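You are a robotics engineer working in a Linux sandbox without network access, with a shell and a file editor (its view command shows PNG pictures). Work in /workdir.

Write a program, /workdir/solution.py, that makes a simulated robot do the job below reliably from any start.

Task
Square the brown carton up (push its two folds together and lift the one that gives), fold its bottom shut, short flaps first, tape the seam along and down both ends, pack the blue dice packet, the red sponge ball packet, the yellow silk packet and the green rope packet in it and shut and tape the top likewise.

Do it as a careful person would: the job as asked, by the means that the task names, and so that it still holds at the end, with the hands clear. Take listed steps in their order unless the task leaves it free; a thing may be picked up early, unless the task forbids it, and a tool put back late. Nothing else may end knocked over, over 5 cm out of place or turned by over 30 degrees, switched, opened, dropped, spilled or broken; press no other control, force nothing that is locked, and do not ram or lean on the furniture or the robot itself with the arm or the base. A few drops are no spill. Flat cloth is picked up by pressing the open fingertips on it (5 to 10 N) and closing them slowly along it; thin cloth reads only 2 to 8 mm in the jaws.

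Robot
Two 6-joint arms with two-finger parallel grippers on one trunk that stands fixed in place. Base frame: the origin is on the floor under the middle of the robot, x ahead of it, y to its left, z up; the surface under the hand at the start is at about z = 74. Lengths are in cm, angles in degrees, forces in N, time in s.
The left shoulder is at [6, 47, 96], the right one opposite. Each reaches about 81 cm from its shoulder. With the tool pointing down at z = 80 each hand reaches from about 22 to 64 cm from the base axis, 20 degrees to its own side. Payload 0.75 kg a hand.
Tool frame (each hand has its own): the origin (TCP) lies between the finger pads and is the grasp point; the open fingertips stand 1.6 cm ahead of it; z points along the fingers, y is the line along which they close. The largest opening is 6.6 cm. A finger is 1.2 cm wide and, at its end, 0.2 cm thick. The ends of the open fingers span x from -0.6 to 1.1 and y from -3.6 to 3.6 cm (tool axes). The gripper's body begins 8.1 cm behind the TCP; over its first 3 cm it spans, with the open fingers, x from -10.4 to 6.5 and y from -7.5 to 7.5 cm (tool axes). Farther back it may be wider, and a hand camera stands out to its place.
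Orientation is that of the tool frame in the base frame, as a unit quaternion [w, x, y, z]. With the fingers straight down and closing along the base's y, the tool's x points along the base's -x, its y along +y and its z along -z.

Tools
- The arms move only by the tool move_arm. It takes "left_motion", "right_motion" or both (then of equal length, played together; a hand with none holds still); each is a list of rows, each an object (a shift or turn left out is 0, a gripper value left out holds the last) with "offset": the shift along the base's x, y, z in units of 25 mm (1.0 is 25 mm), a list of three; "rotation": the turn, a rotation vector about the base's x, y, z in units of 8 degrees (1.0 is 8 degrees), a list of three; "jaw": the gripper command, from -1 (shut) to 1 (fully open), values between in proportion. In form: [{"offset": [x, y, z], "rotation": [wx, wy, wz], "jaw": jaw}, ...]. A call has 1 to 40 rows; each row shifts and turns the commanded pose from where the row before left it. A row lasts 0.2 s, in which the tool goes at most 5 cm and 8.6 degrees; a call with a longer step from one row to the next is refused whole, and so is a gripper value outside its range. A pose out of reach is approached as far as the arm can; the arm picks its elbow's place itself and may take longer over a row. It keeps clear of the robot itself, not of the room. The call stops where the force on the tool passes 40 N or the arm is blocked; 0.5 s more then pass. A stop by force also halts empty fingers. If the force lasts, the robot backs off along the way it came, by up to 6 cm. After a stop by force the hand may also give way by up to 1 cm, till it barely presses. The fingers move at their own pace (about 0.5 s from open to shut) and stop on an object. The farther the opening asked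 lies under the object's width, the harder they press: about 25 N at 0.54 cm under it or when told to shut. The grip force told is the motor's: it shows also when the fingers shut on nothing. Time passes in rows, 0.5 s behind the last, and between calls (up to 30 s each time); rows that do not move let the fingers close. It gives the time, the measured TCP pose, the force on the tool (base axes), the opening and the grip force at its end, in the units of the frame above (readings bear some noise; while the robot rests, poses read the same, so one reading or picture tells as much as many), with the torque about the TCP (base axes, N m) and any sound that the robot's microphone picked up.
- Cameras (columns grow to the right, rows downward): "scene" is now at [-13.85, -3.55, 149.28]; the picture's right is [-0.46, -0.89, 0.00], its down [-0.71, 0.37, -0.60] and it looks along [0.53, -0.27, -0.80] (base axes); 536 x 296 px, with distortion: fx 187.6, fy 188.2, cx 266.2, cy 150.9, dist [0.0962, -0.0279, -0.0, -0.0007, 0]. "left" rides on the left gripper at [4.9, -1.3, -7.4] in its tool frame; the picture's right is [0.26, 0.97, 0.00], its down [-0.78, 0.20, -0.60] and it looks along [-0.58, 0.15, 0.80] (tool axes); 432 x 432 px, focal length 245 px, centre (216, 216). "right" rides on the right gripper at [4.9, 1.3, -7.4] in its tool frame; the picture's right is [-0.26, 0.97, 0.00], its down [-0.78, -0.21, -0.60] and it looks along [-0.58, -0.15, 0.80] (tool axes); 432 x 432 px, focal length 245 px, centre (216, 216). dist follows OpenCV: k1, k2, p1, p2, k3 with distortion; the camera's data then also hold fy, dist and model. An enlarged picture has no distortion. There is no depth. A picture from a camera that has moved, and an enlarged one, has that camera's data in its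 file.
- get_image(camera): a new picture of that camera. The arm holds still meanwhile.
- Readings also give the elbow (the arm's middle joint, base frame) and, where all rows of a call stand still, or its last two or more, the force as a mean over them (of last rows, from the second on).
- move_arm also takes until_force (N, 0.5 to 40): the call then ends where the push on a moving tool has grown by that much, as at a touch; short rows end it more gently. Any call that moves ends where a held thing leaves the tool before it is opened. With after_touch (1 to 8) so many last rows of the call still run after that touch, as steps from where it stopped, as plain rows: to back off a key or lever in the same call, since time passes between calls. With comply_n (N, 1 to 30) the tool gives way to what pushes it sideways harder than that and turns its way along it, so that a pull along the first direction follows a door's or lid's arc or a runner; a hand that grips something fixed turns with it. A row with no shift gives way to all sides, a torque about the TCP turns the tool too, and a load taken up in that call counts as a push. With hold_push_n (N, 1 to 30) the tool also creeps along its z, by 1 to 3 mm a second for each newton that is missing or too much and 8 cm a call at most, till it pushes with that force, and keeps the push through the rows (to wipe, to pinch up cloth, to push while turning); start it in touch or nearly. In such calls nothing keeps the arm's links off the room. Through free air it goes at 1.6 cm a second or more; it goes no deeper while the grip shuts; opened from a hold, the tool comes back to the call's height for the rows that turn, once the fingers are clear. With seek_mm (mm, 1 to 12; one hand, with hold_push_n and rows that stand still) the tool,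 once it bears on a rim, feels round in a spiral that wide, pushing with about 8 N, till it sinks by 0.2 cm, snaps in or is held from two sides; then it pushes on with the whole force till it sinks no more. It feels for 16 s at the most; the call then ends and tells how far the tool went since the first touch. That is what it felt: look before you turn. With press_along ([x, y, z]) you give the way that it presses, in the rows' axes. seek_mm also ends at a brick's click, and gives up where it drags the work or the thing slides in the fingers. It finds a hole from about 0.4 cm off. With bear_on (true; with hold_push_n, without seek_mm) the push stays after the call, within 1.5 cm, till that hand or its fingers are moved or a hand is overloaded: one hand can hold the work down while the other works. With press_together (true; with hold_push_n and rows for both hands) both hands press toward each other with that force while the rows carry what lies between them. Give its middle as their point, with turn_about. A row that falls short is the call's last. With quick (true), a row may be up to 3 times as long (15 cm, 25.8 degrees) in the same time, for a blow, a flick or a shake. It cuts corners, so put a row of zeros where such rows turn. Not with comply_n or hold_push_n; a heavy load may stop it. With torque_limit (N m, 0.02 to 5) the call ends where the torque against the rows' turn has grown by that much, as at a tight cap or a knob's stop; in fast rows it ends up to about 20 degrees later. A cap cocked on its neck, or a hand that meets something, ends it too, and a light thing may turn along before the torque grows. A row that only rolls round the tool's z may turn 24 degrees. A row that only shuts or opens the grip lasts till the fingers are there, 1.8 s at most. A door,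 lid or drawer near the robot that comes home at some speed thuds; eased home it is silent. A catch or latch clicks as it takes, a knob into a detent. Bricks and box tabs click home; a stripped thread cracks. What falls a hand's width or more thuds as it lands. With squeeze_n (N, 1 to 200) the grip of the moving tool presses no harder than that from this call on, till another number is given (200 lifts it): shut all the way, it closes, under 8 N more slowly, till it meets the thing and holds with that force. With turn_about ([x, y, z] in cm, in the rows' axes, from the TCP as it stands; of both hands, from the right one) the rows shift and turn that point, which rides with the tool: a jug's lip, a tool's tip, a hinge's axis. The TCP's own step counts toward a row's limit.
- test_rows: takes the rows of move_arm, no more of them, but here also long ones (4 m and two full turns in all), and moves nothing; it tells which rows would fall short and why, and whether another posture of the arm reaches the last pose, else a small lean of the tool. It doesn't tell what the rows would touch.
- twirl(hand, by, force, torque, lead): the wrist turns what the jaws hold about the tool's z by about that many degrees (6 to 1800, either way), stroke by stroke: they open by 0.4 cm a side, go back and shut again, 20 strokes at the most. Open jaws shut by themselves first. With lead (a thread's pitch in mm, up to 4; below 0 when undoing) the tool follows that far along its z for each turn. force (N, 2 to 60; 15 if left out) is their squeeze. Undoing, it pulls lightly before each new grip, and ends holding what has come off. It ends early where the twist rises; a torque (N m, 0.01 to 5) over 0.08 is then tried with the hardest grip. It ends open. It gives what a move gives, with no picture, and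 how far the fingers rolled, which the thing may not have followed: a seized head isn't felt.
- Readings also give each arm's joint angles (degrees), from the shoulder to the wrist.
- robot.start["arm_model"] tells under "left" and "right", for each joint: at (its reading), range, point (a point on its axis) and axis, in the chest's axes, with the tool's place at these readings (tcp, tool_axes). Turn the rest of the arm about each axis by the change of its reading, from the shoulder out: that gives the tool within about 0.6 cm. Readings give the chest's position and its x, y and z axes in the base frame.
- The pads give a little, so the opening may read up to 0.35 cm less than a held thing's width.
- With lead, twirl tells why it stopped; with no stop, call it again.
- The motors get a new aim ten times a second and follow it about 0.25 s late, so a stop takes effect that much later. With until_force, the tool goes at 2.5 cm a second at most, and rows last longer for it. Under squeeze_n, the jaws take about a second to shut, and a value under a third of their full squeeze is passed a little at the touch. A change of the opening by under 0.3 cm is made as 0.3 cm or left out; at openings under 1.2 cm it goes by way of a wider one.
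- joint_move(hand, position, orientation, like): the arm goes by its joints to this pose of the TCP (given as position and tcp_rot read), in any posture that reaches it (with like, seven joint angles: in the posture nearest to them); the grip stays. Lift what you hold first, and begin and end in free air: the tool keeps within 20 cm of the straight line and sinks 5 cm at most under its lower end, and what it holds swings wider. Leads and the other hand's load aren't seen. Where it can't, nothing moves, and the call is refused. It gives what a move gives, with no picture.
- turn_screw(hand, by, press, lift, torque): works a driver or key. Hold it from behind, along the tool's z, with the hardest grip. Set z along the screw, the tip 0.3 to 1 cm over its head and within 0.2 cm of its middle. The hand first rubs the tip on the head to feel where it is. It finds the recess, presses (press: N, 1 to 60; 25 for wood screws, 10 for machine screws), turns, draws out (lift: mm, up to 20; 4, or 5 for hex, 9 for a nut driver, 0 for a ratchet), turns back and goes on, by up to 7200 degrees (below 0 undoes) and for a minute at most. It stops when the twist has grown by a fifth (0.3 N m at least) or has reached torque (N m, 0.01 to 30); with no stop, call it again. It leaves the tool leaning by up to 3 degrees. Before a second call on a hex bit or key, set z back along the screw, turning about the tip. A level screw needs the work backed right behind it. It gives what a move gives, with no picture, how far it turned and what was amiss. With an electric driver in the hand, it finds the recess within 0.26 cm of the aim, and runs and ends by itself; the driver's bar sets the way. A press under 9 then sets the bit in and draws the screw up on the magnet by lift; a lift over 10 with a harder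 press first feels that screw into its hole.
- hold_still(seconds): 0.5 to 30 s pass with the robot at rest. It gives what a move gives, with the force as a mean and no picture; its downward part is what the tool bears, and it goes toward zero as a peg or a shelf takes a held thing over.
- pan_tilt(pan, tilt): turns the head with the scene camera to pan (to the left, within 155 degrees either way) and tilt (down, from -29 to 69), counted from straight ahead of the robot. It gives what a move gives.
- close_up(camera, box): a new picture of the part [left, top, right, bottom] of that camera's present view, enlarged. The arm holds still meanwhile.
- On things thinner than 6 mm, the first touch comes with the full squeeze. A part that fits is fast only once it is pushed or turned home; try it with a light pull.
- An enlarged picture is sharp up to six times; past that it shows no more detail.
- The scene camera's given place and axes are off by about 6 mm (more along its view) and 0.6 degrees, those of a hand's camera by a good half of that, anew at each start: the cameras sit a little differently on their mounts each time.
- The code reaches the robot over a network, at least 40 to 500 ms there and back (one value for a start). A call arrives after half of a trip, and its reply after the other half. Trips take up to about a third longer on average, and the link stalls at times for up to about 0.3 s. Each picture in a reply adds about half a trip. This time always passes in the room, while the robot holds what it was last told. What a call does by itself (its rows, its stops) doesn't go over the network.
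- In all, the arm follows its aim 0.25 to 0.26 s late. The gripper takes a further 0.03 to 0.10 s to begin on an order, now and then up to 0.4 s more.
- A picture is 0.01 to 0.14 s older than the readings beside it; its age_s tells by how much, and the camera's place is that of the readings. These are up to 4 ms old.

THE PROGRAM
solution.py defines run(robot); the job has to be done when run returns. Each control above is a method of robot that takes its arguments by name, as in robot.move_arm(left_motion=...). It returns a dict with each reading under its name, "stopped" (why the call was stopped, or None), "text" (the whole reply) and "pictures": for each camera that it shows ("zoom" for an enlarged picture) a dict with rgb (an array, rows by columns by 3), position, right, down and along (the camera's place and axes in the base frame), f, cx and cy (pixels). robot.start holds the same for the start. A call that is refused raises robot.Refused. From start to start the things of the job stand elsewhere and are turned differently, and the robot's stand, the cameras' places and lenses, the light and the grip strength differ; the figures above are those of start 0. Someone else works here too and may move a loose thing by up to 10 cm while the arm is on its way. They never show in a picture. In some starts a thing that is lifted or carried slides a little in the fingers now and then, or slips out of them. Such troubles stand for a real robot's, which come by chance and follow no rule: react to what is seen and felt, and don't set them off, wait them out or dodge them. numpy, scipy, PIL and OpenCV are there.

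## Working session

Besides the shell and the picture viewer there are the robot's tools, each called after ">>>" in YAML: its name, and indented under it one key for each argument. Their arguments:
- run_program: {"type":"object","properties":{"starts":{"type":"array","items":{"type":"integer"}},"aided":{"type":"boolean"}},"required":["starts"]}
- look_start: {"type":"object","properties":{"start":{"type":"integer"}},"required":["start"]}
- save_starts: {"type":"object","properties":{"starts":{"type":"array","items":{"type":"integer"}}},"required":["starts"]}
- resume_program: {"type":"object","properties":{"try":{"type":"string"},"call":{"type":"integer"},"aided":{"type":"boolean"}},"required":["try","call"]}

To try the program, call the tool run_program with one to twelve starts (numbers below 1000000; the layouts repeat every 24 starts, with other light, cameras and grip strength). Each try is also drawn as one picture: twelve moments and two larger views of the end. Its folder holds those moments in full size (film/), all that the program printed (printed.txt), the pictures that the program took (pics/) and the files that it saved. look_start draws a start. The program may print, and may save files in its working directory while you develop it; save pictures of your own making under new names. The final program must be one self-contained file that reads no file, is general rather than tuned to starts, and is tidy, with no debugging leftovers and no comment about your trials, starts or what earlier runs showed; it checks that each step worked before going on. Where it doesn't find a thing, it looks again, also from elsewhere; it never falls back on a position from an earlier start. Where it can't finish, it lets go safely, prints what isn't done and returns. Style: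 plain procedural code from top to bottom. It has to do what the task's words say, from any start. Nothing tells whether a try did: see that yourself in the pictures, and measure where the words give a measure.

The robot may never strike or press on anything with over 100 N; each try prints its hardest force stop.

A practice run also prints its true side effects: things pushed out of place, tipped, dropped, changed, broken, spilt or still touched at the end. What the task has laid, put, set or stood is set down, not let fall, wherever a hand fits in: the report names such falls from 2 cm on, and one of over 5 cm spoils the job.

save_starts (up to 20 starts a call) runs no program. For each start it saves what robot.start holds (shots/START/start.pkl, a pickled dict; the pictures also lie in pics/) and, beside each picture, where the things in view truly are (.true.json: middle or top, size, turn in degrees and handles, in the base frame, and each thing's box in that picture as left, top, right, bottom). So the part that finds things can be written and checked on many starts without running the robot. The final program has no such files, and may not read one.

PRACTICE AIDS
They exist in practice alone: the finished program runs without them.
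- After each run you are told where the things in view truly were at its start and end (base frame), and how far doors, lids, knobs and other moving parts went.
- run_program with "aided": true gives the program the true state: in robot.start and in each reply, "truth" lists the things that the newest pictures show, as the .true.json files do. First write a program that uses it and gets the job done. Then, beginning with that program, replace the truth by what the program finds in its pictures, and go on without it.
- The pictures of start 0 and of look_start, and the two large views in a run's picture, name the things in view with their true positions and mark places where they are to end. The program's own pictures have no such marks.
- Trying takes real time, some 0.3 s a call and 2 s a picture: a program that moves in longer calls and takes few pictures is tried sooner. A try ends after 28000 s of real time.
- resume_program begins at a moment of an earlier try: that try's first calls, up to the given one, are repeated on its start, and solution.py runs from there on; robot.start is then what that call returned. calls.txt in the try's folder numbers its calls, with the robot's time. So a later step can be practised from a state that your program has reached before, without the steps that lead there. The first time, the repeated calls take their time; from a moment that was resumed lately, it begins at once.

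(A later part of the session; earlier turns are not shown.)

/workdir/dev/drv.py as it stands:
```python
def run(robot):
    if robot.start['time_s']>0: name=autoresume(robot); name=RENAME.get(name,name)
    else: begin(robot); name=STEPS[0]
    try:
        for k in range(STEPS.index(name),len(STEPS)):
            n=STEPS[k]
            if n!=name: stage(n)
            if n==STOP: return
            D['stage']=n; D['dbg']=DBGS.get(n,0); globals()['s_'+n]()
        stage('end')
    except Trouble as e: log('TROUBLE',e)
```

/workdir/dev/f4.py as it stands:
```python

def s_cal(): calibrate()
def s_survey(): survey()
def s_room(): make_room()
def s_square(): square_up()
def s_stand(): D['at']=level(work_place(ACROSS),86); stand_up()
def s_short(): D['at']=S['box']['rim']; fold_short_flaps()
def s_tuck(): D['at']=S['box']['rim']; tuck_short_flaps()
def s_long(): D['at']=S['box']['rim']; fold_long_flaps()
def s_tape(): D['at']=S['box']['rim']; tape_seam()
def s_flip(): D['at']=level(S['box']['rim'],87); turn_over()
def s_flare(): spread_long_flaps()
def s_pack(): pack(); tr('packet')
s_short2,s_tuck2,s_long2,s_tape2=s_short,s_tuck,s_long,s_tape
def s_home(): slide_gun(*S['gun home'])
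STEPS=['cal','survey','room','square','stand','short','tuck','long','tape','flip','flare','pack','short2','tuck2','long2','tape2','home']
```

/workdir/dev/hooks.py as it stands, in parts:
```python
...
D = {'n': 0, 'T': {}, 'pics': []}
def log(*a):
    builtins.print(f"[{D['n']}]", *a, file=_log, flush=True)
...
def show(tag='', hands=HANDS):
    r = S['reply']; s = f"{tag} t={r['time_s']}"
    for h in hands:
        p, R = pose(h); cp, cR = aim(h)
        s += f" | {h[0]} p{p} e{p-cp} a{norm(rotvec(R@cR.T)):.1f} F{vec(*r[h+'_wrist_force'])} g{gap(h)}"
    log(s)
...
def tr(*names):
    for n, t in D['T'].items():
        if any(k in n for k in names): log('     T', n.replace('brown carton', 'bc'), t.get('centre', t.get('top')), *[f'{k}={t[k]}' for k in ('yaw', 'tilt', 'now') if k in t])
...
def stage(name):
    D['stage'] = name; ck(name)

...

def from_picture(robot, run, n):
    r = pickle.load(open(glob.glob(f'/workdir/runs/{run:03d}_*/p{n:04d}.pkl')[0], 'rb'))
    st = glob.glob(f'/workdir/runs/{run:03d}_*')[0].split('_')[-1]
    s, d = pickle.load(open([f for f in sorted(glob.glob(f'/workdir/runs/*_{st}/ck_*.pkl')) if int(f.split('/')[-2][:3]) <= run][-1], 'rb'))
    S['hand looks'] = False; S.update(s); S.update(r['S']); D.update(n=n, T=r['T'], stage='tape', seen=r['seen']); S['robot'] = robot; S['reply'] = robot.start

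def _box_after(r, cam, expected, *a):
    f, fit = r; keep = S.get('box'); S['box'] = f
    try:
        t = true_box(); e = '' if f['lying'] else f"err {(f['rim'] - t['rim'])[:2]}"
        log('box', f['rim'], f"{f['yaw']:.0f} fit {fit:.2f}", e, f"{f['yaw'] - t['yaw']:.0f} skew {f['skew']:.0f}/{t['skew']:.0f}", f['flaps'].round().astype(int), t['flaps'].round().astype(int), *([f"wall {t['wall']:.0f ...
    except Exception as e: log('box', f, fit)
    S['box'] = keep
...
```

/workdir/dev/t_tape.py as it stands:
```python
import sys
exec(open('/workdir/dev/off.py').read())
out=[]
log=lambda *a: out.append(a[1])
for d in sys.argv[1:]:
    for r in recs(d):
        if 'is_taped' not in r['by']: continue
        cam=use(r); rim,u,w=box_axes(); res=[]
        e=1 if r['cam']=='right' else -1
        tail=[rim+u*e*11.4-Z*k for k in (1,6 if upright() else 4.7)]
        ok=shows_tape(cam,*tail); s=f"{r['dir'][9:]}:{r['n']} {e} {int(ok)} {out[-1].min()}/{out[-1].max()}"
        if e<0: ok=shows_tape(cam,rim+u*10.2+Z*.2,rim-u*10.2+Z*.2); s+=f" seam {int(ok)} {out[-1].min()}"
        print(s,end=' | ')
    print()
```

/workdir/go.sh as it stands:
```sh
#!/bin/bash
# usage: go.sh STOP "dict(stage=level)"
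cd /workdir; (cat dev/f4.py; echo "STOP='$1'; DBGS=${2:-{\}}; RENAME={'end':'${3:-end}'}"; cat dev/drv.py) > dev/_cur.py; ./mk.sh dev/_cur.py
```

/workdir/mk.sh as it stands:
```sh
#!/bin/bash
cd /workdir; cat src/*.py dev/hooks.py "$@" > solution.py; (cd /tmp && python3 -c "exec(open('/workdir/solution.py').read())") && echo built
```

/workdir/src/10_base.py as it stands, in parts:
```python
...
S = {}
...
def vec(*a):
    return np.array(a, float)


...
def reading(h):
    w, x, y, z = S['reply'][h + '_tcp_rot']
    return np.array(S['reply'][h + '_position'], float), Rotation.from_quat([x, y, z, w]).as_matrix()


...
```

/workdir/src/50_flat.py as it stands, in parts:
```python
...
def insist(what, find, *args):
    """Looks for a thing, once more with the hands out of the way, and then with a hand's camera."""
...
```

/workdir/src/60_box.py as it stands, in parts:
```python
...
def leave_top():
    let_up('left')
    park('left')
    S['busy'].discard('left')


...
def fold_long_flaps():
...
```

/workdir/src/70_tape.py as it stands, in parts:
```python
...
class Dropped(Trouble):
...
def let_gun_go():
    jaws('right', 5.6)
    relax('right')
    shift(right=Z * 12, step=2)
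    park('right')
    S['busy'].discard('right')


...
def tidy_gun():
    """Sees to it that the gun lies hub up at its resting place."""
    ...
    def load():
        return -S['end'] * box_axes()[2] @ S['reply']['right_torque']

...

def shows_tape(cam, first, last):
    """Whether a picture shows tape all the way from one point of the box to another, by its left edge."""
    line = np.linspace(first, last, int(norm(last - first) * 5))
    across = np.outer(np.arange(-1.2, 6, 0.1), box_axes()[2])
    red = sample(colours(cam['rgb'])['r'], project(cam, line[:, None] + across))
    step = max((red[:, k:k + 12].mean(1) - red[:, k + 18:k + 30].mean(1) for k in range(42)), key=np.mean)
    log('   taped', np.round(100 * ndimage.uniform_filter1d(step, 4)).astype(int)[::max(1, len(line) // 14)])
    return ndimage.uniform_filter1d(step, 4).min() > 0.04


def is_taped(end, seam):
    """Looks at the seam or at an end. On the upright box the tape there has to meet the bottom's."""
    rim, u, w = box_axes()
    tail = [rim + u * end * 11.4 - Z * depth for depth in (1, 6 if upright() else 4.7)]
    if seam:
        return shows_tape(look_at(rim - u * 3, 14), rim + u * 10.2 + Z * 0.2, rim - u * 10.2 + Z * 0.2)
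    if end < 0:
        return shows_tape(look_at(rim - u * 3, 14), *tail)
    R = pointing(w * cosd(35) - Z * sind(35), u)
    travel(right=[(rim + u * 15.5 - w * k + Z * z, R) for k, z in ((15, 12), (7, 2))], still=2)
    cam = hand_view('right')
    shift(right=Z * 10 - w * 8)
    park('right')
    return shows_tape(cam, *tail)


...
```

```bash
cd /workdir && cat src/50_flat.py
```

```text
# ---------------------------------------------------------------- making room

def outline(place, yaw, x, y):
    """Points round a level rectangle."""
    corners = np.array([(x[0], y[0], 0), (x[1], y[0], 0), (x[1], y[1], 0), (x[0], y[1], 0)], float)
    sides = [np.linspace(a, b, 12, endpoint=False) for a, b in zip(corners, np.roll(corners, -1, 0))]
    return place + np.vstack(sides) @ rot(Z, yaw).T


def gun_points(place, yaw):
    return place + np.vstack([GUN_ROLL, GUN_HANDLE, GUN_ROLLER, GUN_ROLLER / 2]) @ rot(Z, yaw).T


def clearance(points, place, yaw, half):
    """How far the nearest point lies outside a level rectangle; below 0 inside it."""
    over = np.abs((points - place) @ rot(Z, yaw))[:, :2] - half
    return (np.linalg.norm(np.maximum(over, 0), axis=1) + np.minimum(over.max(1), 0)).min()


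def survey():
    """Finds the table's edge, the packets, the tray and the gun."""
    cam = look_at(vec(45, -15, TABLE), 34)
    maps = colours(cam['rgb'])
    S['wood'] = vec(*[np.median(plan_view(cam, maps[k], vec(45, -25, TABLE), (30, 80), 0.5)) for k in 'rb'])
    S['glow'] = np.median(plan_view(cam, maps['light'], vec(45, -25, TABLE), (30, 80), 0.5))
    S['edge'] = find_table_edge(cam)
    S['gun'] = S['gun home'] = insist('the tape gun', find_gun)[:2]
    S['packets'] = {name: insist(f'the {name} packet', find_packet, name, vec(46, 10, 0), (24, 26), TRAY_FLOOR)
                    for name in PACKETS}
    middle = level(np.mean([place for place, _ in S['packets'].values()], 0), TRAY_FLOOR)
    yaw = S['packets']['yellow'][1] + np.arange(-18, 19, 6)
    S['tray place'] = insist('the tray', locate, tray_model(), middle, 5, yaw, 16, 0.1)
    S['tray'] = outline(*S['tray place'], (-10.5, 10.5), (-13.5, 13.5))


def insist(what, find, *args):
    """Looks for a thing, once more with the hands out of the way, and then with a hand's camera."""
    free = [h for h in HANDS if h not in S['busy']]
    found = find(*args)
    if found is None:
        park(*free)
        found = find(*args)
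    if found is None and free:
        S['hand looks'] = True
        found = find(*args)
        S['hand looks'] = False
        park(*free)
    if found is None:
        raise Trouble(f'I cannot find {what}')
    return found


def slide_gun(goal, goal_yaw):
    """Slides the tape gun over the table by its handle."""
    for _ in range(3):
        place, yaw = S['gun'] = insist('the tape gun', find_gun)[:2]
        if norm(place - goal) < 1.5 and abs(wrap(yaw - goal_yaw)) < 8:
            return

        def grip(t):
            a = yaw + wrap(goal_yaw - yaw) * t
            return place + (goal - place) * t + rot(Z, a) @ vec(-7, -1.8, 0), tilted(heading(a), 0)

        travel(right=raised(grip(0), 12) + (6.0,))
        come_down(6, right=grip(0))
        jaws('right', 0, 4)
        if gap('right') > 1:
            follow(right=[grip(t) for t in (0.3, 0.6, 0.9, 1, 1)], mask=FLAT, step=1)
        jaws('right', 6)
        relax('right')
        park('right')
    S['gun'] = insist('the tape gun', find_gun)[:2]


def make_room():
    """Slides the gun to the right where the carton needs its place or the wrist could not take it."""
    place, yaw = S['gun']
    place = vec(np.clip(place[0], 42, 56), min(place[1], S['tray'][:, 1].min() - 52), place[2])
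    S['gun rest'] = place, bearing(place - shoulder('right')) + 22
    if norm(place - S['gun'][0]) > 2 or not -8 < wrap(yaw - S['gun rest'][1]) < 25:
        slide_gun(*S['gun rest'])
    S['gun rest'] = S['gun']


# ---------------------------------------------------------------- squaring the carton up

FLAT_HALF = vec(18.6, 12.5)


def fold_finger(u, tilt):
    """Axes of a hand at a fold: it closes along u and leans that way, with the camera's mount out of the way."""
    return pointing(u * sind(tilt) - Z * cosd(tilt), np.cross(u, Z))


def flat_penalty(place, yaw, things, packets):
    """How badly a flat carton at this place suits the hands that square it up; 0 is good."""
    u = heading(yaw)
    fold = level(place - u * 18.6, TABLE)
    faults = [1.5 - clearance(things, place, yaw, FLAT_HALF),
              -clearance(things, place, yaw, (21.5, 4.5)),
              -clearance(packets, fold, yaw, (7.5, 12.5)),
              strain('left', *tool_at(fold + u, fold_finger(u, 27))) + 1,
              S['edge'] + 6.5 - fold[0], 35 - fold[0], fold[0] - S['edge'] - 25, ((place + u * 18.6)[0] - 42) / 3,
              (abs(wrap(yaw + 90)) - 8) / 4]
    return np.maximum(faults, 0).sum()


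def drag_flat(place, yaw, goal, goal_yaw, things):
    """Drags the flat carton under the open fingertips. It only turns while it slides, so the way zigzags."""
    turn = np.clip(wrap(goal_yaw - yaw), -110, 110)
    roll = wrap(yaw + turn / 2 + 90, 180, 20) - yaw - turn / 2
    legs = int(abs(turn) / 10) + 1
    way = []
    for k in range(legs + 1):
        p, a = place + (goal - place) * k / legs, yaw + turn * k / legs
        if 0 < k < legs:
            p = max((p + vec(2.5 * (-1) ** k, d, 0) for d in (0, -1, 1, -2, 2, -4, 4, -6, 6)),
                    key=lambda q: min(2, clearance(things, q, a, FLAT_HALF)))
        way.append(tool_at(level(p, TABLE + 1), tilted(heading(a + roll), 0)))
    travel(right=raised(way[0], 9) + (6.6,))
    come_down(right=raised(way[0], 1))
    height = aim('right')[0][2] - way[0][0][2]
    follow(right=[raised(w, height) for w in way[:1] + way + way[-1:]], mask=FLAT, gain=0.5, cap=2,
           step=0.8, turn=3, still=3, hold_push_n=8)
    park('right')


def place_flat():
    """Brings the flat carton to where both hands reach its folds."""
    things = np.vstack([S['tray'], gun_points(*S['gun'])])
    packets = np.vstack([outline(p, a, (-PACKETS[n][0] / 2, PACKETS[n][0] / 2), (-2, 2))
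                         for n, (p, a) in S['packets'].items()])
    place, yaw = insist('the flat carton', find_flat)
    goals = [(vec(x, y, place[2]), a) for x in range(34, 48) for y in range(-38, -8) for a in (-97, -93, -89, -84)]
    goal, goal_yaw = min(goals, key=lambda g: 0.005 * norm(g[0] - place) + sum(
        flat_penalty(g[0] + vec(d, d, 0), g[1], things, packets) for d in (-0.7, 0.7)))
    for _ in range(5):
        if flat_penalty(place, yaw, things, packets) < flat_penalty(goal, goal_yaw, things, packets) + 0.6:
            break
        drag_flat(place, yaw, goal, goal_yaw, things)
        place, yaw = insist('the flat carton', find_flat)
    return place, yaw


def push_folds(place, yaw, squeeze):
    """Pushes the two folds together, lifts the right one and bends the tube past square, as it springs back.

    The carton only gives when it is pushed between its two layers. So each hand leans on the table
    with one edge of its fingertips, which holds the other edge at the height of the fold.
    Gives the middle of the tube, or None if it stayed flat.
    """
    u = heading(yaw)
    edges = {'left': TIPS - vec(0, 0.2, 0), 'right': TIPS + vec(0, 1.2, 0)}

    def tip(h):
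        return pose(h)[0] + pose(h)[1] @ edges[h]

    def span():
        return norm(tip('right') - tip('left'))

    def lag():
        return (pose('right')[0] - aim('right')[0]) @ u

    def press(push, rise):
        for _ in range(12):
            if force('right') @ u > push or lag() > 5 or span() < 36:
                break
            shift(right=Z * rise - u * 0.6, step=0.4, still=1)

    left = tool_at(level(place - u * 19.8, TABLE), fold_finger(u, 27), edges['left'])
    right = tool_at(level(place + u * 20.2, TABLE + 0.9), fold_finger(u, -22), edges['right'])
    travel(left=raised(left, 12) + (0,), right=raised(right, 12) + (2.0,))
    come_down(left=raised(left, 1.8), right=raised(right, 1.8))
    touch_down('left', 3.5, 12)
    touch_down('right', 3.5, 20)
    shift(left=-Z * 0.5, step=0.5)
    for _ in range(6):
        if (tip('left') - place) @ u > -18.8:
            break
        shift(left=u * 0.8, step=0.4, still=1)
    press(14, 0)
    flat = span()
    DBG('pressed', flat, lag())
    shift(right=Z * 2, step=0.5)
    press(squeeze, 0.15)
    hinges = {'left': tip('left') + u * 22.3, 'right': level(tip('left') + u * (flat - 15), TABLE + 0.3)}
    DBG('squeezed', flat - span(), lag())

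    def right_at(slope, radius):
        spot = hinges['right'] + (u * cosd(slope) + Z * sind(slope)) * radius
        return tool_at(spot, fold_finger(u, np.interp(slope, (38, 84), (-22, -12))), edges['right'])

    def left_at(slope, radius, tilt):
        spot = hinges['left'] + (Z * sind(slope) - u * cosd(slope)) * radius
        return tool_at(spot, fold_finger(u, tilt), edges['left'])

    def both(*points):
        return {'left': [left_at(*w[:3]) for w in points], 'right': [right_at(*w[3:]) for w in points]}

    move(right=[raised(aim('right'), 1.5), right_at(28, 14.4 - lag() * 0.6), right_at(41, 13.8)], step=0.5)
    DBG(40, flat - span())
    gave = flat > 36 and 0.6 < flat - span() < 4
    if gave:
        follow(**both((6, 21.3, 29, 46, 14.1), (9, 21.3, 40, 54, 14.3), (15, 21.6, 52, 68, 14.5),
                      (22, 21.8, 58, 84, 14.7), (29, 22, 60, 97, 14.8), (34, 22, 62, 105, 14.8)),
               mask=Z, cap=2.5, step=0.6, turn=2)
        DBG(135, span())
        call('hold_still', seconds=25)
        move(**both((28, 22.3, 58, 95, 15), (17, 22.3, 52, 86, 15), (9, 22.3, 41, 80, 15.2), (4, 22.8, 32, 72, 17)),
             step=0.8, turn=3)
        DBG('back')
    else:
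        move(right=[right_at(a, 14.5) for a in (25, 12, 4)], step=0.8)
    shift(left=Z - u * 2.5, right=u * 2, step=0.8)
    shift(left=Z * 12 - u * 8, right=Z * 3 + u * 3)
    park(*HANDS)
    return level(hinges['right'] - u * 11.2, TABLE) if gave else None


def square_up():
    for squeeze in (25, 28, 31, 22, 28, 31):
        place, yaw = place_flat()
        middle = push_folds(place, yaw, squeeze)
        if middle is not None:
            S['box'] = find_box({'rim': level(middle, TABLE + 7.85), 'yaw': wrap(yaw, 360, -90), 'skew': 0.0,
                                 'flaps': np.zeros(4), 'lying': True, 'strip': False, 'taped': False})
            if S['box']:
                return
    raise Trouble('the carton stays flat')
```

```bash
cd /workdir && python3 - <<'E'
import re
p='src/70_tape.py'; s=open(p).read()
s=s.replace('''def shows_tape(cam, first, last):
    """Whether a picture shows tape all the way from one point of the box to another, by its left edge."""''','''def shows_tape(cam, first, last, contrast=0.12):
    """Whether a picture shows tape all the way from one point of the box to another, by its left edge."""''')
s=s.replace("return ndimage.uniform_filter1d(step, 4).min() > 0.04","return ndimage.uniform_filter1d(step, 4).min() > contrast")
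s=s.replace("    return shows_tape(cam, *tail)\n","    return shows_tape(cam, *tail, contrast=0.04)\n")
open(p,'w').write(s)
p='dev/t_tape.py'; s=open(p).read()
s=s.replace("ok=shows_tape(cam,*tail);","ok=shows_tape(cam,*tail,contrast=.04 if e>0 else .12);")
open(p,'w').write(s)
p='dev/hooks.py'; s=open(p).read()
i=s.index('def from_picture'); j=s.index('def _box_after')
s=s[:i]+'''def from_picture(robot, run, n):
    r = pickle.load(open(f'/workdir/runs/{run}/p{n:04d}.pkl', 'rb'))
    cks = [pickle.load(open(f, 'rb')) for f in glob.glob(f'/workdir/runs/{run}/ck_*.pkl')]
    s, d = max((c for c in cks if c[1]['n'] <= n), key=lambda c: c[1]['n'])
    S['hand looks'] = False; S.update(s); S.update(r['S']); D.update(n=n, T=r['T'], stage='tape', seen=r['seen']); S['robot'] = robot; S['reply'] = robot.start

'''+s[j:]
open(p,'w').write(s)
E
python3 dev/t_tape.py '139_start6' '139_start9' 139_start16 139_start13 139_start5 139_start12 139_start2 139_start11 139_start14; ls runs/139_start15/p03*; sed -n 325,340p runs/139_start15/calls.txt | cut -c1-200
```

```text
6:514 -1 0 0/2 seam 1 21 | 6:516 1 1 11/14 | 6:519 -1 0 0/2 seam 1 21 | 6:590 -1 0 1/22 seam 1 21 | 6:662 -1 0 -1/22 seam 1 22 | 6:735 -1 1 21/24 seam 1 22 | 6:1255 -1 0 -1/21 seam 1 22 | 6:1257 1 1 11/13 | 6:1261 -1 0 -1/21 seam 1 22 | 6:1332 -1 0 10/22 seam 1 22 | 6:1405 -1 1 18/21 seam 1 21 | 
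9:366 -1 0 0/1 seam 1 21 | 9:368 1 1 12/14 | 9:371 -1 0 0/1 seam 1 22 | 9:441 -1 0 -1/22 seam 1 21 | 9:512 -1 1 21/23 seam 1 22 | 9:1034 -1 0 -1/20 seam 1 22 | 9:1036 1 1 15/17 | 9:1040 -1 0 -1/20 seam 1 22 | 9:1111 -1 1 20/23 seam 1 21 | 
16:423 -1 0 0/1 seam 1 22 | 16:425 1 1 12/14 | 16:428 -1 0 0/1 seam 1 22 | 16:502 -1 1 22/24 seam 1 22 | 16:1028 -1 0 -1/20 seam 1 22 | 16:1030 1 1 11/13 | 16:1034 -1 0 0/20 seam 1 22 | 16:1106 -1 1 19/22 seam 1 22 | 
13:444 -1 0 0/0 seam 1 22 | 13:446 1 1 11/12 | 13:449 -1 0 0/0 seam 1 22 | 13:519 -1 0 0/22 seam 1 21 | 13:592 -1 0 0/22 seam 1 22 | 13:663 -1 0 0/22 seam 1 22 | 13:735 -1 0 0/22 seam 1 22 | 
5:369 -1 0 0/1 seam 1 21 | 5:371 1 1 13/15 | 5:374 -1 0 0/1 seam 1 21 | 5:447 -1 0 0/25 seam 1 22 | 5:520 -1 1 22/26 seam 1 21 | 
12:425 -1 0 0/1 seam 1 22 | 12:427 1 1 13/15 | 12:430 -1 0 0/1 seam 1 22 | 12:500 -1 0 1/24 seam 1 22 | 12:572 -1 1 22/23 seam 1 22 | 
2:398 -1 0 0/2 seam 1 21 | 2:400 1 1 10/14 | 2:403 -1 0 0/1 seam 1 22 | 2:475 -1 1 21/24 seam 1 22 | 
11:368 -1 0 -1/1 seam 1 22 | 11:370 1 1 12/14 | 11:373 -1 0 -1/1 seam 1 21 | 11:444 -1 0 0/24 seam 1 21 | 11:517 -1 0 0/23 seam 1 21 | 11:588 -1 1 22/23 seam 1 21 | 
14:444 -1 0 0/1 seam 0 0 | 14:556 -1 0 -1/1 seam 1 22 | 14:558 1 1 12/15 | 14:561 -1 0 0/1 seam 1 22 | 14:633 -1 1 22/25 seam 1 22 | 
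runs/139_start15/p0313.pkl
runs/139_start15/p0314.pkl
runs/139_start15/p0315.pkl
runs/139_start15/p0316.pkl
runs/139_start15/p0317.pkl
runs/139_start15/p0321.pkl
runs/139_start15/p0327.pkl
runs/139_start15/p0333.pkl
runs/139_start15/p0339.pkl
runs/139_start15/p0340.pkl
runs/139_start15/p0347.pkl
runs/139_start15/p0348.pkl
runs/139_start15/p0355.pkl
runs/139_start15/p0356.pkl
runs/139_start15/p0363.pkl
runs/139_start15/p0364.pkl
runs/139_start15/p0371.pkl
runs/139_start15/p0372.pkl
runs/139_start15/p0379.pkl
runs/139_start15/p0380.pkl
325 597.5 s move_arm
326 599.9 s move_arm
327 600.1 s close_up
328 603.3 s move_arm
329 605.6 s move_arm
330 607.5 s move_arm
331 615.4 s move_arm
332 619.8 s move_arm
333 619.9 s close_up
334 623.1 s move_arm
335 625.4 s move_arm
336 626.2 s move_arm
337 628.0 s move_arm
338 631.3 s move_arm
339 631.4 s close_up
340 632.1 s close_up
```

```bash
cd /workdir && cat > dev/x1.py <<'E'
def run(robot):
    from_picture(robot,'139_start15',333); D['n']=334; D['dbg']=2; D['at']=vec(55,-20,78)
    S['aim']['right']=reading('right'); show('start'); tr('gun')
    try:
        let_gun_go(); leave_top(); stage('tidy'); log(tidy_gun()); tr('gun','carton')
        D['dbg']=0
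        if not S['box']['strip']:
            S['box'] = insist('the box', likeliest_box, dict(S['box'], flaps=vec(90, 90, 50, 50)), S['box'])
            fold_long_flaps()
        stage('tape')
    except Trouble as e: log('TROUBLE',e)
E
./mk.sh dev/x1.py
```

```text
built
```

>>> resume_program:
  try: "139_start15"
  call: 334
  aided: true

```text
start 15: the program ran to its end; ended at 791 s after 87 calls; force stops 0; side effects: post carton back bottom is still touched; post carton front bottom is still touched; picture: runs/140_start15/film.png
truly, at the start (base frame, cm): blue dice packet middle [34.6, 15.5, 76.0], turned -94.0 degrees; brown carton inside top [40.4, -18.8, 81.8], turned 16.0 degrees; red sponge ball packet middle [41.8, 20.2, 76.5], turned -99.0 degrees; yellow silk packet middle [47.7, 14.4, 75.8], turned -95.0 degrees; green rope packet middle [54.3, 17.6, 76.3], turned -100.0 degrees; brown carton left bottom flap middle [38.1, -23.6, 74.8], turned to 0.0 degrees (shut 90.0, open 0.0); brown carton front bottom flap middle [41.5, -23.0, 74.2], turned to 0.0 degrees (shut 90.0, open 0.0); brown carton left wall middle [35.8, -15.4, 74.8], turned to 2.0 degrees (shut 90.0, open 0.0); brown carton left top flap middle [33.5, -7.2, 74.8], turned to 0.0 degrees (shut 90.0, open 0.0); brown carton back bottom flap middle [56.0, -19.0, 75.1], turned to 0.0 degrees (shut 90.0, open 0.0); brown carton front top flap middle [36.8, -5.9, 74.2], turned to 0.0 degrees (shut 90.0, open 0.0); brown carton back wall middle [53.6, -10.4, 75.1], turned to 178.0 degrees (shut 90.0, open 0.0); brown carton back top flap middle [51.2, -1.9, 75.1], turned to 0.0 degrees (shut 90.0, open 0.0); red tape gun middle [48.3, -48.2, 76.9], turned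 16.0 degrees; stock tray middle [44.4, 16.8, 74.6], turned -97.0 degrees
truly, at the end (base frame, cm): brown carton middle [37.9, -24.7, 86.6], turned -9.0 degrees; blue dice packet middle [34.6, 15.5, 76.0], turned -94.0 degrees; brown carton inside top [39.1, -17.2, 91.1], turned -9.0 degrees; red sponge ball packet middle [41.7, 15.1, 76.5], turned -103.0 degrees; yellow silk packet middle [47.7, 14.4, 75.8], turned -95.0 degrees; green rope packet middle [54.3, 17.6, 76.3], turned -100.0 degrees; brown carton left bottom flap middle [31.8, -15.9, 90.9], turned to 96.1 degrees (shut 90.0, open 0.0); brown carton front bottom flap middle [38.5, -21.0, 91.7], turned to 90.7 degrees (shut 90.0, open 0.0); brown carton back bottom flap middle [39.6, -13.3, 91.7], turned to 90.7 degrees (shut 90.0, open 0.0); brown carton left wall middle [28.0, -15.3, 86.6], turned to 90.6 degrees (shut 90.0, open 0.0); brown carton back wall middle [40.2, -9.5, 86.6], turned to 89.4 degrees (shut 90.0, open 0.0); brown carton right bottom flap middle [46.3, -18.4, 90.8], turned to 97.3 degrees (shut 90.0, open 0.0); brown carton left top flap middle [28.0, -15.3, 78.1], turned to 0.0 degrees (shut 90.0, open 0.0); brown carton front top flap middle [37.9, -24.6, 77.8], turned to 2.2 degrees (shut 90.0, open 0.0); brown carton back top flap middle [40.2, -9.6, 77.8], turned to 0.9 degrees (shut 90.0, open 0.0); brown carton right top flap middle [50.1, -18.9, 78.1], turned to 0.2 degrees (shut 90.0, open 0.0)
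truly, parts that move: brown carton left bottom flap turns from 90 (shut) to 0 (open) degrees: 0 at the start, 0 to 170 on the way, 96.1 at the end; brown carton front bottom flap turns from 90 (shut) to 0 (open) degrees: 0 at the start, -1.9 to 90.7 on the way, 90.7 at the end; brown carton left wall turns from 90 (shut) to 0 (open) degrees: 2 at the start, 2 to 135 on the way, 90.6 at the end; brown carton left top flap turns from 90 (shut) to 0 (open) degrees: 0 at the start, 0 to 0 on the way, 0 at the end; brown carton back bottom flap turns from 90 (shut) to 0 (open) degrees: 0 at the start, -12.5 to 90.7 on the way, 90.7 at the end; brown carton front top flap turns from 90 (shut) to 0 (open) degrees: 0 at the start, -0.4 to 3.6 on the way, 2.2 at the end; brown carton back wall turns from 90 (shut) to 0 (open) degrees: 178 at the start, 45 to 178 on the way, 89.4 at the end; brown carton back top flap turns from 90 (shut) to 0 (open) degrees: 0 at the start, -0.8 to 2.2 on the way, 0.9 at the end
```

```bash
cd /workdir && cut -c1-220 runs/140_start15/log.txt | grep -v "^\[[0-9]*\]      A"
```

```text
[334] start t=623.1 | l p[ 35.8 -17.2  93.4] e[ 0.8 -1.4  0.2] a5.8 F[ 0.2 -2.3 21.8] g6.6 | r p[ 58.  -24.6 111.6] e[0. 0. 0.] a0.0 F[5.5 0.9 3.3] g0.0
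[334]      T red tape gun [57.3, -40.4, 107.7] yaw=-151.0 tilt=88
[335]   MOVED red tape gun [ 57.3 -40.4 107.7] [66.6, -16.7, 76.9] hand 16 ['let_gun_go', 'jaws', 'move', 'call']
[342] #### ck tidy t=640.4
[344]      score 0.44 0
[344] gun [ 66.9 -16.7  76.9] 234 err [ 0.3 -0. ] 0
[344] fallen [[0, 32, -20], 9.1] t=640.4 | l p[ 27.   49.9 103.8] e[ 0.  -0.1 -0.2] a0.2 F[8.5 1.6 3.1] g6.6 | r p[ 26.9 -50.2 104.9] e[-0.1 -0.2  0.9] a1.3 F[ 4.7 -1.4  3. ] g6.6
[351] on gun  t=659.0 | l p[ 26.8  49.9 103.7] e[-0.2 -0.1 -0.3] a0.6 F[3.9 0.4 0.3] g6.6 | r p[ 64.9 -19.6  81.6] e[-0.1  0.  -5.2] a1.8 F[ 3.9  3.1 12.8] g2.52
[359]      score 0.61 0
[359] gun [ 51.2 -44.4  76.9] 234 err [0.1 0.1] 2
[359] fallen [[0, 0, 0], 0] t=675.2 | l p[ 26.8  50.  103.7] e[-0.2  0.  -0.3] a0.6 F[-2.2 -1.5 -1.3] g6.6 | r p[ 26.9 -50.  103.2] e[-0.1 -0.  -0.8] a1.3 F[ 0.8 -0.1 -5.9] g6.58
[362] gun near [ 51.1 -45.   76.9] 233 err [-0.  -0.5] 1
[368] gripped  t=692.1 | l p[ 26.7  50.  103.7] e[-0.3 -0.  -0.3] a0.7 F[-0.4 -0.7  0.2] g6.6 | r p[ 55.7 -35.8  77.6] e[-0.3  0.1 -0.5] a0.4 F[ 0.5 -0.8  5.4] g2.16
[378] laid  t=723.4 | l p[ 26.7  50.  103.7] e[-0.3 -0.  -0.3] a0.7 F[-0.9 -0.1 -0.3] g6.6 | r p[ 38.9 -52.2  77.7] e[-0.3 -0.1  0. ] a0.3 F[-1.3 -1.4 12.6] g2.16
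[386]      score 0.71 0
[386] gun [ 47.8 -47.5  76.9] 15 err [0.2 0.6] -1
[386] (array([ 47.8, -47.5,  76.9]), 15.0)
[386]      T bc inside [39.1, -17.0, 91.1] yaw=-9.0
[386]      T bc left bottom flap [31.6, -15.7, 91.0] now=94.4
[386]      T bc front bottom flap [38.3, -21.6, 94.0] now=53.3
[386]      T bc left wall [27.9, -15.1, 86.6] now=91.3
[386]      T bc left top flap [27.9, -15.1, 78.2] now=0.0
[386]      T bc back bottom flap [39.5, -12.4, 94.0] now=53.4
[386]      T bc front top flap [37.8, -24.5, 77.8] now=1.5
[386]      T bc back wall [40.0, -9.4, 86.6] now=88.7
[386]      T bc back top flap [39.9, -9.4, 77.8] now=1.0
[386]      T red tape gun [47.6, -48.1, 76.9] yaw=16.0 tilt=0
[386]      T carton leaflet [85.9, -6.6, 87.3] yaw=-80.0 tilt=0
[386]      T bc [37.8, -24.6, 86.6] yaw=-9.0 tilt=90
[386]      T bc right bottom flap [46.1, -18.3, 91.2] now=91.3
[386]      T bc right wall [49.9, -18.8, 86.6] now=91.3
[386]      T bc right top flap [49.9, -18.8, 78.2] now=0.3
[387] box [ 39.  -16.8  91.6] -9 fit 0.73 err [0.1 0.2] -0 skew -1/-1 [90 90 52 53] [91 94 53 53]
[420] box [ 39.2 -16.9  91.6] -8 fit 0.40 err [0.1 0.2] 1 skew 1/-0 [90 90 89 92] [97 96 91 91]
[421] box [ 39.2 -16.9  91.6] -8 fit 0.38 err [0.1 0.2] 1 skew 1/-0 [90 87 75 92] [97 96 91 91]
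[421] #### ck tape t=788.1
```

```bash
cd /workdir && ./go.sh end "dict(flip=1)"
```

```text
built
```

>>> run_program:
  starts: [0,1,3,4,7,10,14,17,18,19,20,21]
  aided: true

```text
start 0: the program ran to its end; ended at 1875 s after 1059 calls; force stops 0; side effects: none; picture: runs/141_start0/film.png
truly, at the start (base frame, cm): brown carton middle [41.4, -26.1, 74.2], turned -71.0 degrees; blue dice packet middle [30.9, 4.9, 76.0], turned -96.0 degrees; brown carton inside top [37.2, -27.6, 81.8], turned -71.0 degrees; red sponge ball packet middle [38.2, 9.2, 76.5], turned -101.0 degrees; yellow silk packet middle [43.9, 3.2, 75.8], turned -97.0 degrees; green rope packet middle [50.7, 6.2, 76.3], turned -102.0 degrees; stock tray middle [40.7, 5.8, 74.6], turned -99.0 degrees; brown carton left bottom flap middle [32.3, -25.5, 74.8], turned to 0.0 degrees (shut 90.0, open 0.0); brown carton front bottom flap middle [33.0, -29.0, 74.2], turned to 0.0 degrees (shut 90.0, open 0.0); brown carton left wall middle [40.3, -22.8, 74.8], turned to 2.0 degrees (shut 90.0, open 0.0); brown carton back bottom flap middle [37.9, -43.2, 75.1], turned to 0.0 degrees (shut 90.0, open 0.0); brown carton back wall middle [46.3, -40.3, 75.1], turned to 178.0 degrees (shut 90.0, open 0.0); brown carton left top flap middle [48.3, -20.0, 74.8], turned to 0.0 degrees (shut 90.0, open 0.0); brown carton front top flap middle [49.8, -23.2, 74.2], turned to 0.0 degrees (shut 90.0, open 0.0); brown carton back top flap middle [54.7, -37.4, 75.1], turned to 0.0 degrees (shut 90.0, open 0.0); red tape gun middle [48.2, -57.3, 76.9], turned 7.0 degrees
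truly, at the end (base frame, cm): brown carton middle [39.6, -23.6, 79.2], turned 168.0 degrees; brown carton inside top [41.1, -16.1, 74.8], turned 168.0 degrees; green rope packet middle [34.9, -18.5, 76.4], turned 168.0 degrees; red tape gun middle [48.2, -57.1, 76.9], turned 5.0 degrees; brown carton front top flap middle [40.3, -19.9, 84.3], turned to 89.9 degrees (shut 90.0, open 0.0); brown carton right top flap middle [33.7, -14.5, 83.9], turned to 90.0 degrees (shut 90.0, open 0.0); brown carton left top flap middle [48.1, -17.6, 83.9], turned to 90.0 degrees (shut 90.0, open 0.0); brown carton right wall middle [30.0, -13.8, 79.2], turned to 88.7 degrees (shut 90.0, open 0.0); brown carton front bottom flap middle [40.3, -19.9, 74.2], turned to 90.0 degrees (shut 90.0, open 0.0); brown carton back top flap middle [41.6, -12.3, 84.3], turned to 90.3 degrees (shut 90.0, open 0.0)
truly, parts that move: brown carton left bottom flap turns from 90 (shut) to 0 (open) degrees: 0 at the start, 0 to 171.5 on the way, 89.7 at the end; brown carton front bottom flap turns from 90 (shut) to 0 (open) degrees: 0 at the start, -1.8 to 90.8 on the way, 90 at the end; brown carton left wall turns from 90 (shut) to 0 (open) degrees: 2 at the start, 2 to 135 on the way, 88.7 at the end; brown carton back bottom flap turns from 90 (shut) to 0 (open) degrees: 0 at the start, -1.7 to 90.7 on the way, 90 at the end; brown carton back wall turns from 90 (shut) to 0 (open) degrees: 178 at the start, 45 to 178 on the way, 91.3 at the end; brown carton left top flap turns from 90 (shut) to 0 (open) degrees: 0 at the start, 0 to 146.6 on the way, 90 at the end; brown carton front top flap turns from 90 (shut) to 0 (open) degrees: 0 at the start, -58.7 to 90.4 on the way, 89.9 at the end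; brown carton back top flap turns from 90 (shut) to 0 (open) degrees: 0 at the start, -57.4 to 90.3 on the way, 90.3 at the end

start 1: the program ran to its end; ended at 557 s after 266 calls; force stops 0; side effects: none; picture: runs/141_start1/film.png
truly, at the start (base frame, cm): brown carton middle [43.5, -13.8, 74.2], turned -91.0 degrees; blue dice packet middle [52.5, 6.3, 76.0], turned 4.0 degrees; brown carton inside top [39.0, -13.7, 81.8], turned -91.0 degrees; red sponge ball packet middle [46.9, 12.8, 76.5], turned -1.0 degrees; yellow silk packet middle [51.9, 19.4, 75.8], turned 3.0 degrees; green rope packet middle [47.8, 25.6, 76.3], turned -2.0 degrees; brown carton front bottom flap middle [34.6, -13.6, 74.2], turned to 0.0 degrees (shut 90.0, open 0.0); brown carton left bottom flap middle [35.1, -10.1, 74.8], turned to 0.0 degrees (shut 90.0, open 0.0); brown carton left wall middle [43.6, -10.3, 74.8], turned to 2.0 degrees (shut 90.0, open 0.0); brown carton back bottom flap middle [34.4, -28.6, 75.1], turned to 0.0 degrees (shut 90.0, open 0.0); brown carton back wall middle [43.3, -28.8, 75.1], turned to 178.0 degrees (shut 90.0, open 0.0); brown carton front top flap middle [52.4, -13.9, 74.2], turned to 0.0 degrees (shut 90.0, open 0.0); brown carton left top flap middle [52.1, -10.4, 74.8], turned to 0.0 degrees (shut 90.0, open 0.0); brown carton back top flap middle [52.2, -28.9, 75.1], turned to 0.0 degrees (shut 90.0, open 0.0); stock tray middle [49.9, 15.8, 74.6], turned 1.0 degrees; red tape gun middle [54.1, -47.1, 76.9], turned 3.0 degrees
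truly, at the end (base frame, cm): brown carton middle [38.5, -18.2, 86.6], turned -21.0 degrees; blue dice packet middle [52.7, 9.3, 76.0], turned 0.0 degrees; brown carton inside top [41.3, -11.1, 91.1], turned -21.0 degrees; red sponge ball packet middle [46.9, 13.6, 76.5], turned 5.0 degrees; yellow silk packet middle [51.9, 19.4, 75.8], turned 3.0 degrees; green rope packet middle [47.8, 25.6, 76.3], turned -2.0 degrees; brown carton front bottom flap middle [38.5, -18.2, 95.5], turned to 0.0 degrees (shut 90.0, open 0.0); red tape gun middle [54.3, -49.9, 76.9], turned 18.0 degrees; brown carton left bottom flap middle [33.9, -9.1, 95.1], turned to 0.9 degrees (shut 90.0, open 0.0); brown carton front top flap middle [38.6, -18.2, 77.8], turned to 1.0 degrees (shut 90.0, open 0.0); red t-shirt middle [64.4, 42.6, 79.0], its own corners (two of the hem, then the upper outer ends) [[60.1, 32.8, 74.6], [61.9, 36.0, 74.5], [68.4, 33.0, 77.4], [66.9, 33.0, 74.8]], the middle of its top edge [66.6, 48.4, 82.3], 12% lying open; brown carton right bottom flap middle [54.6, -17.1, 95.1], turned to 1.3 degrees (shut 90.0, open 0.0); brown carton left wall middle [33.8, -9.0, 86.6], turned to 62.2 degrees (shut 90.0, open 0.0)
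truly, parts that move: brown carton front bottom flap turns from 90 (shut) to 0 (open) degrees: 0 at the start, -1.9 to 0.9 on the way, 0 at the end; brown carton left bottom flap turns from 90 (shut) to 0 (open) degrees: 0 at the start, 0 to 3.7 on the way, 0.9 at the end; brown carton left wall turns from 90 (shut) to 0 (open) degrees: 2 at the start, 2 to 126.4 on the way, 62.2 at the end; brown carton back bottom flap turns from 90 (shut) to 0 (open) degrees: 0 at the start, -13.2 to 0 on the way, -1.4 at the end; brown carton back wall turns from 90 (shut) to 0 (open) degrees: 178 at the start, 53.6 to 178 on the way, 117.8 at the end; brown carton front top flap turns from 90 (shut) to 0 (open) degrees: 0 at the start, -1.5 to 2.4 on the way, 1 at the end; brown carton left top flap turns from 90 (shut) to 0 (open) degrees: 0 at the start, -0.2 to 0 on the way, -0.2 at the end; brown carton back top flap turns from 90 (shut) to 0 (open) degrees: 0 at the start, -4.2 to 0.7 on the way, -0.7 at the end

start 3: the program ran to its end; ended at 2023 s after 1210 calls; force stops 0; side effects: none; picture: runs/141_start3/film.png
truly, at the start (base frame, cm): blue dice packet middle [56.9, 20.3, 76.0], turned 105.0 degrees; brown carton inside top [38.8, -12.0, 81.8], turned -89.0 degrees; red sponge ball packet middle [51.8, 13.5, 76.5], turned 100.0 degrees; yellow silk packet middle [44.3, 17.0, 75.8], turned 104.0 degrees; green rope packet middle [39.1, 11.8, 76.3], turned 99.0 degrees; brown carton front bottom flap middle [34.3, -12.0, 74.2], turned to 0.0 degrees (shut 90.0, open 0.0); brown carton back bottom flap middle [34.5, -27.0, 75.1], turned to 0.0 degrees (shut 90.0, open 0.0); brown carton left bottom flap middle [34.7, -8.5, 74.8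], turned to 0.0 degrees (shut 90.0, open 0.0); brown carton back wall middle [43.4, -26.9, 75.1], turned to 178.0 degrees (shut 90.0, open 0.0); brown carton left wall middle [43.2, -8.4, 74.8], turned to 2.0 degrees (shut 90.0, open 0.0); brown carton front top flap middle [52.1, -11.8, 74.2], turned to 0.0 degrees (shut 90.0, open 0.0); brown carton back top flap middle [52.3, -26.8, 75.1], turned to 0.0 degrees (shut 90.0, open 0.0); brown carton left top flap middle [51.7, -8.3, 74.8], turned to 0.0 degrees (shut 90.0, open 0.0); red tape gun middle [51.4, -48.3, 76.9], turned 29.0 degrees; stock tray middle [48.2, 15.8, 74.6], turned 102.0 degrees; carton leaflet middle [80.4, -12.4, 87.3], turned -91.0 degrees
truly, at the end (base frame, cm): brown carton middle [38.9, -23.4, 79.2], turned 167.0 degrees; blue dice packet middle [45.4, -20.5, 76.1], turned 169.0 degrees; red tape gun middle [51.9, -49.1, 76.9], turned 20.0 degrees; brown carton front top flap middle [39.8, -19.7, 84.3], turned to 89.6 degrees (shut 90.0, open 0.0); brown carton right top flap middle [33.3, -14.2, 83.9], turned to 90.0 degrees (shut 90.0, open 0.0); red t-shirt middle [64.4, 42.7, 79.0], its own corners (two of the hem, then the upper outer ends) [[60.1, 32.8, 74.6], [61.9, 36.0, 74.5], [68.4, 33.0, 77.4], [66.9, 33.0, 74.8]], the middle of its top edge [66.6, 48.5, 82.3], 12% lying open
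truly, parts that move: brown carton front bottom flap turns from 90 (shut) to 0 (open) degrees: 0 at the start, -2.5 to 90.9 on the way, 90 at the end; brown carton back bottom flap turns from 90 (shut) to 0 (open) degrees: 0 at the start, -11.7 to 90.8 on the way, 90 at the end; brown carton left bottom flap turns from 90 (shut) to 0 (open) degrees: 0 at the start, 0 to 172 on the way, 89.7 at the end; brown carton back wall turns from 90 (shut) to 0 (open) degrees: 178 at the start, 45 to 178 on the way, 91.2 at the end; brown carton left wall turns from 90 (shut) to 0 (open) degrees: 2 at the start, 2 to 135 on the way, 88.8 at the end; brown carton front top flap turns from 90 (shut) to 0 (open) degrees: 0 at the start, -59.9 to 90.4 on the way, 89.6 at the end; brown carton back top flap turns from 90 (shut) to 0 (open) degrees: 0 at the start, -57.2 to 90.4 on the way, 90.3 at the end; brown carton left top flap turns from 90 (shut) to 0 (open) degrees: 0 at the start, 0 to 146.5 on the way, 90.1 at the end

start 4: the program ran to its end; ended at 2203 s after 1155 calls; force stops 1, the hardest at 40 N; side effects: none; picture: runs/141_start4/film.png
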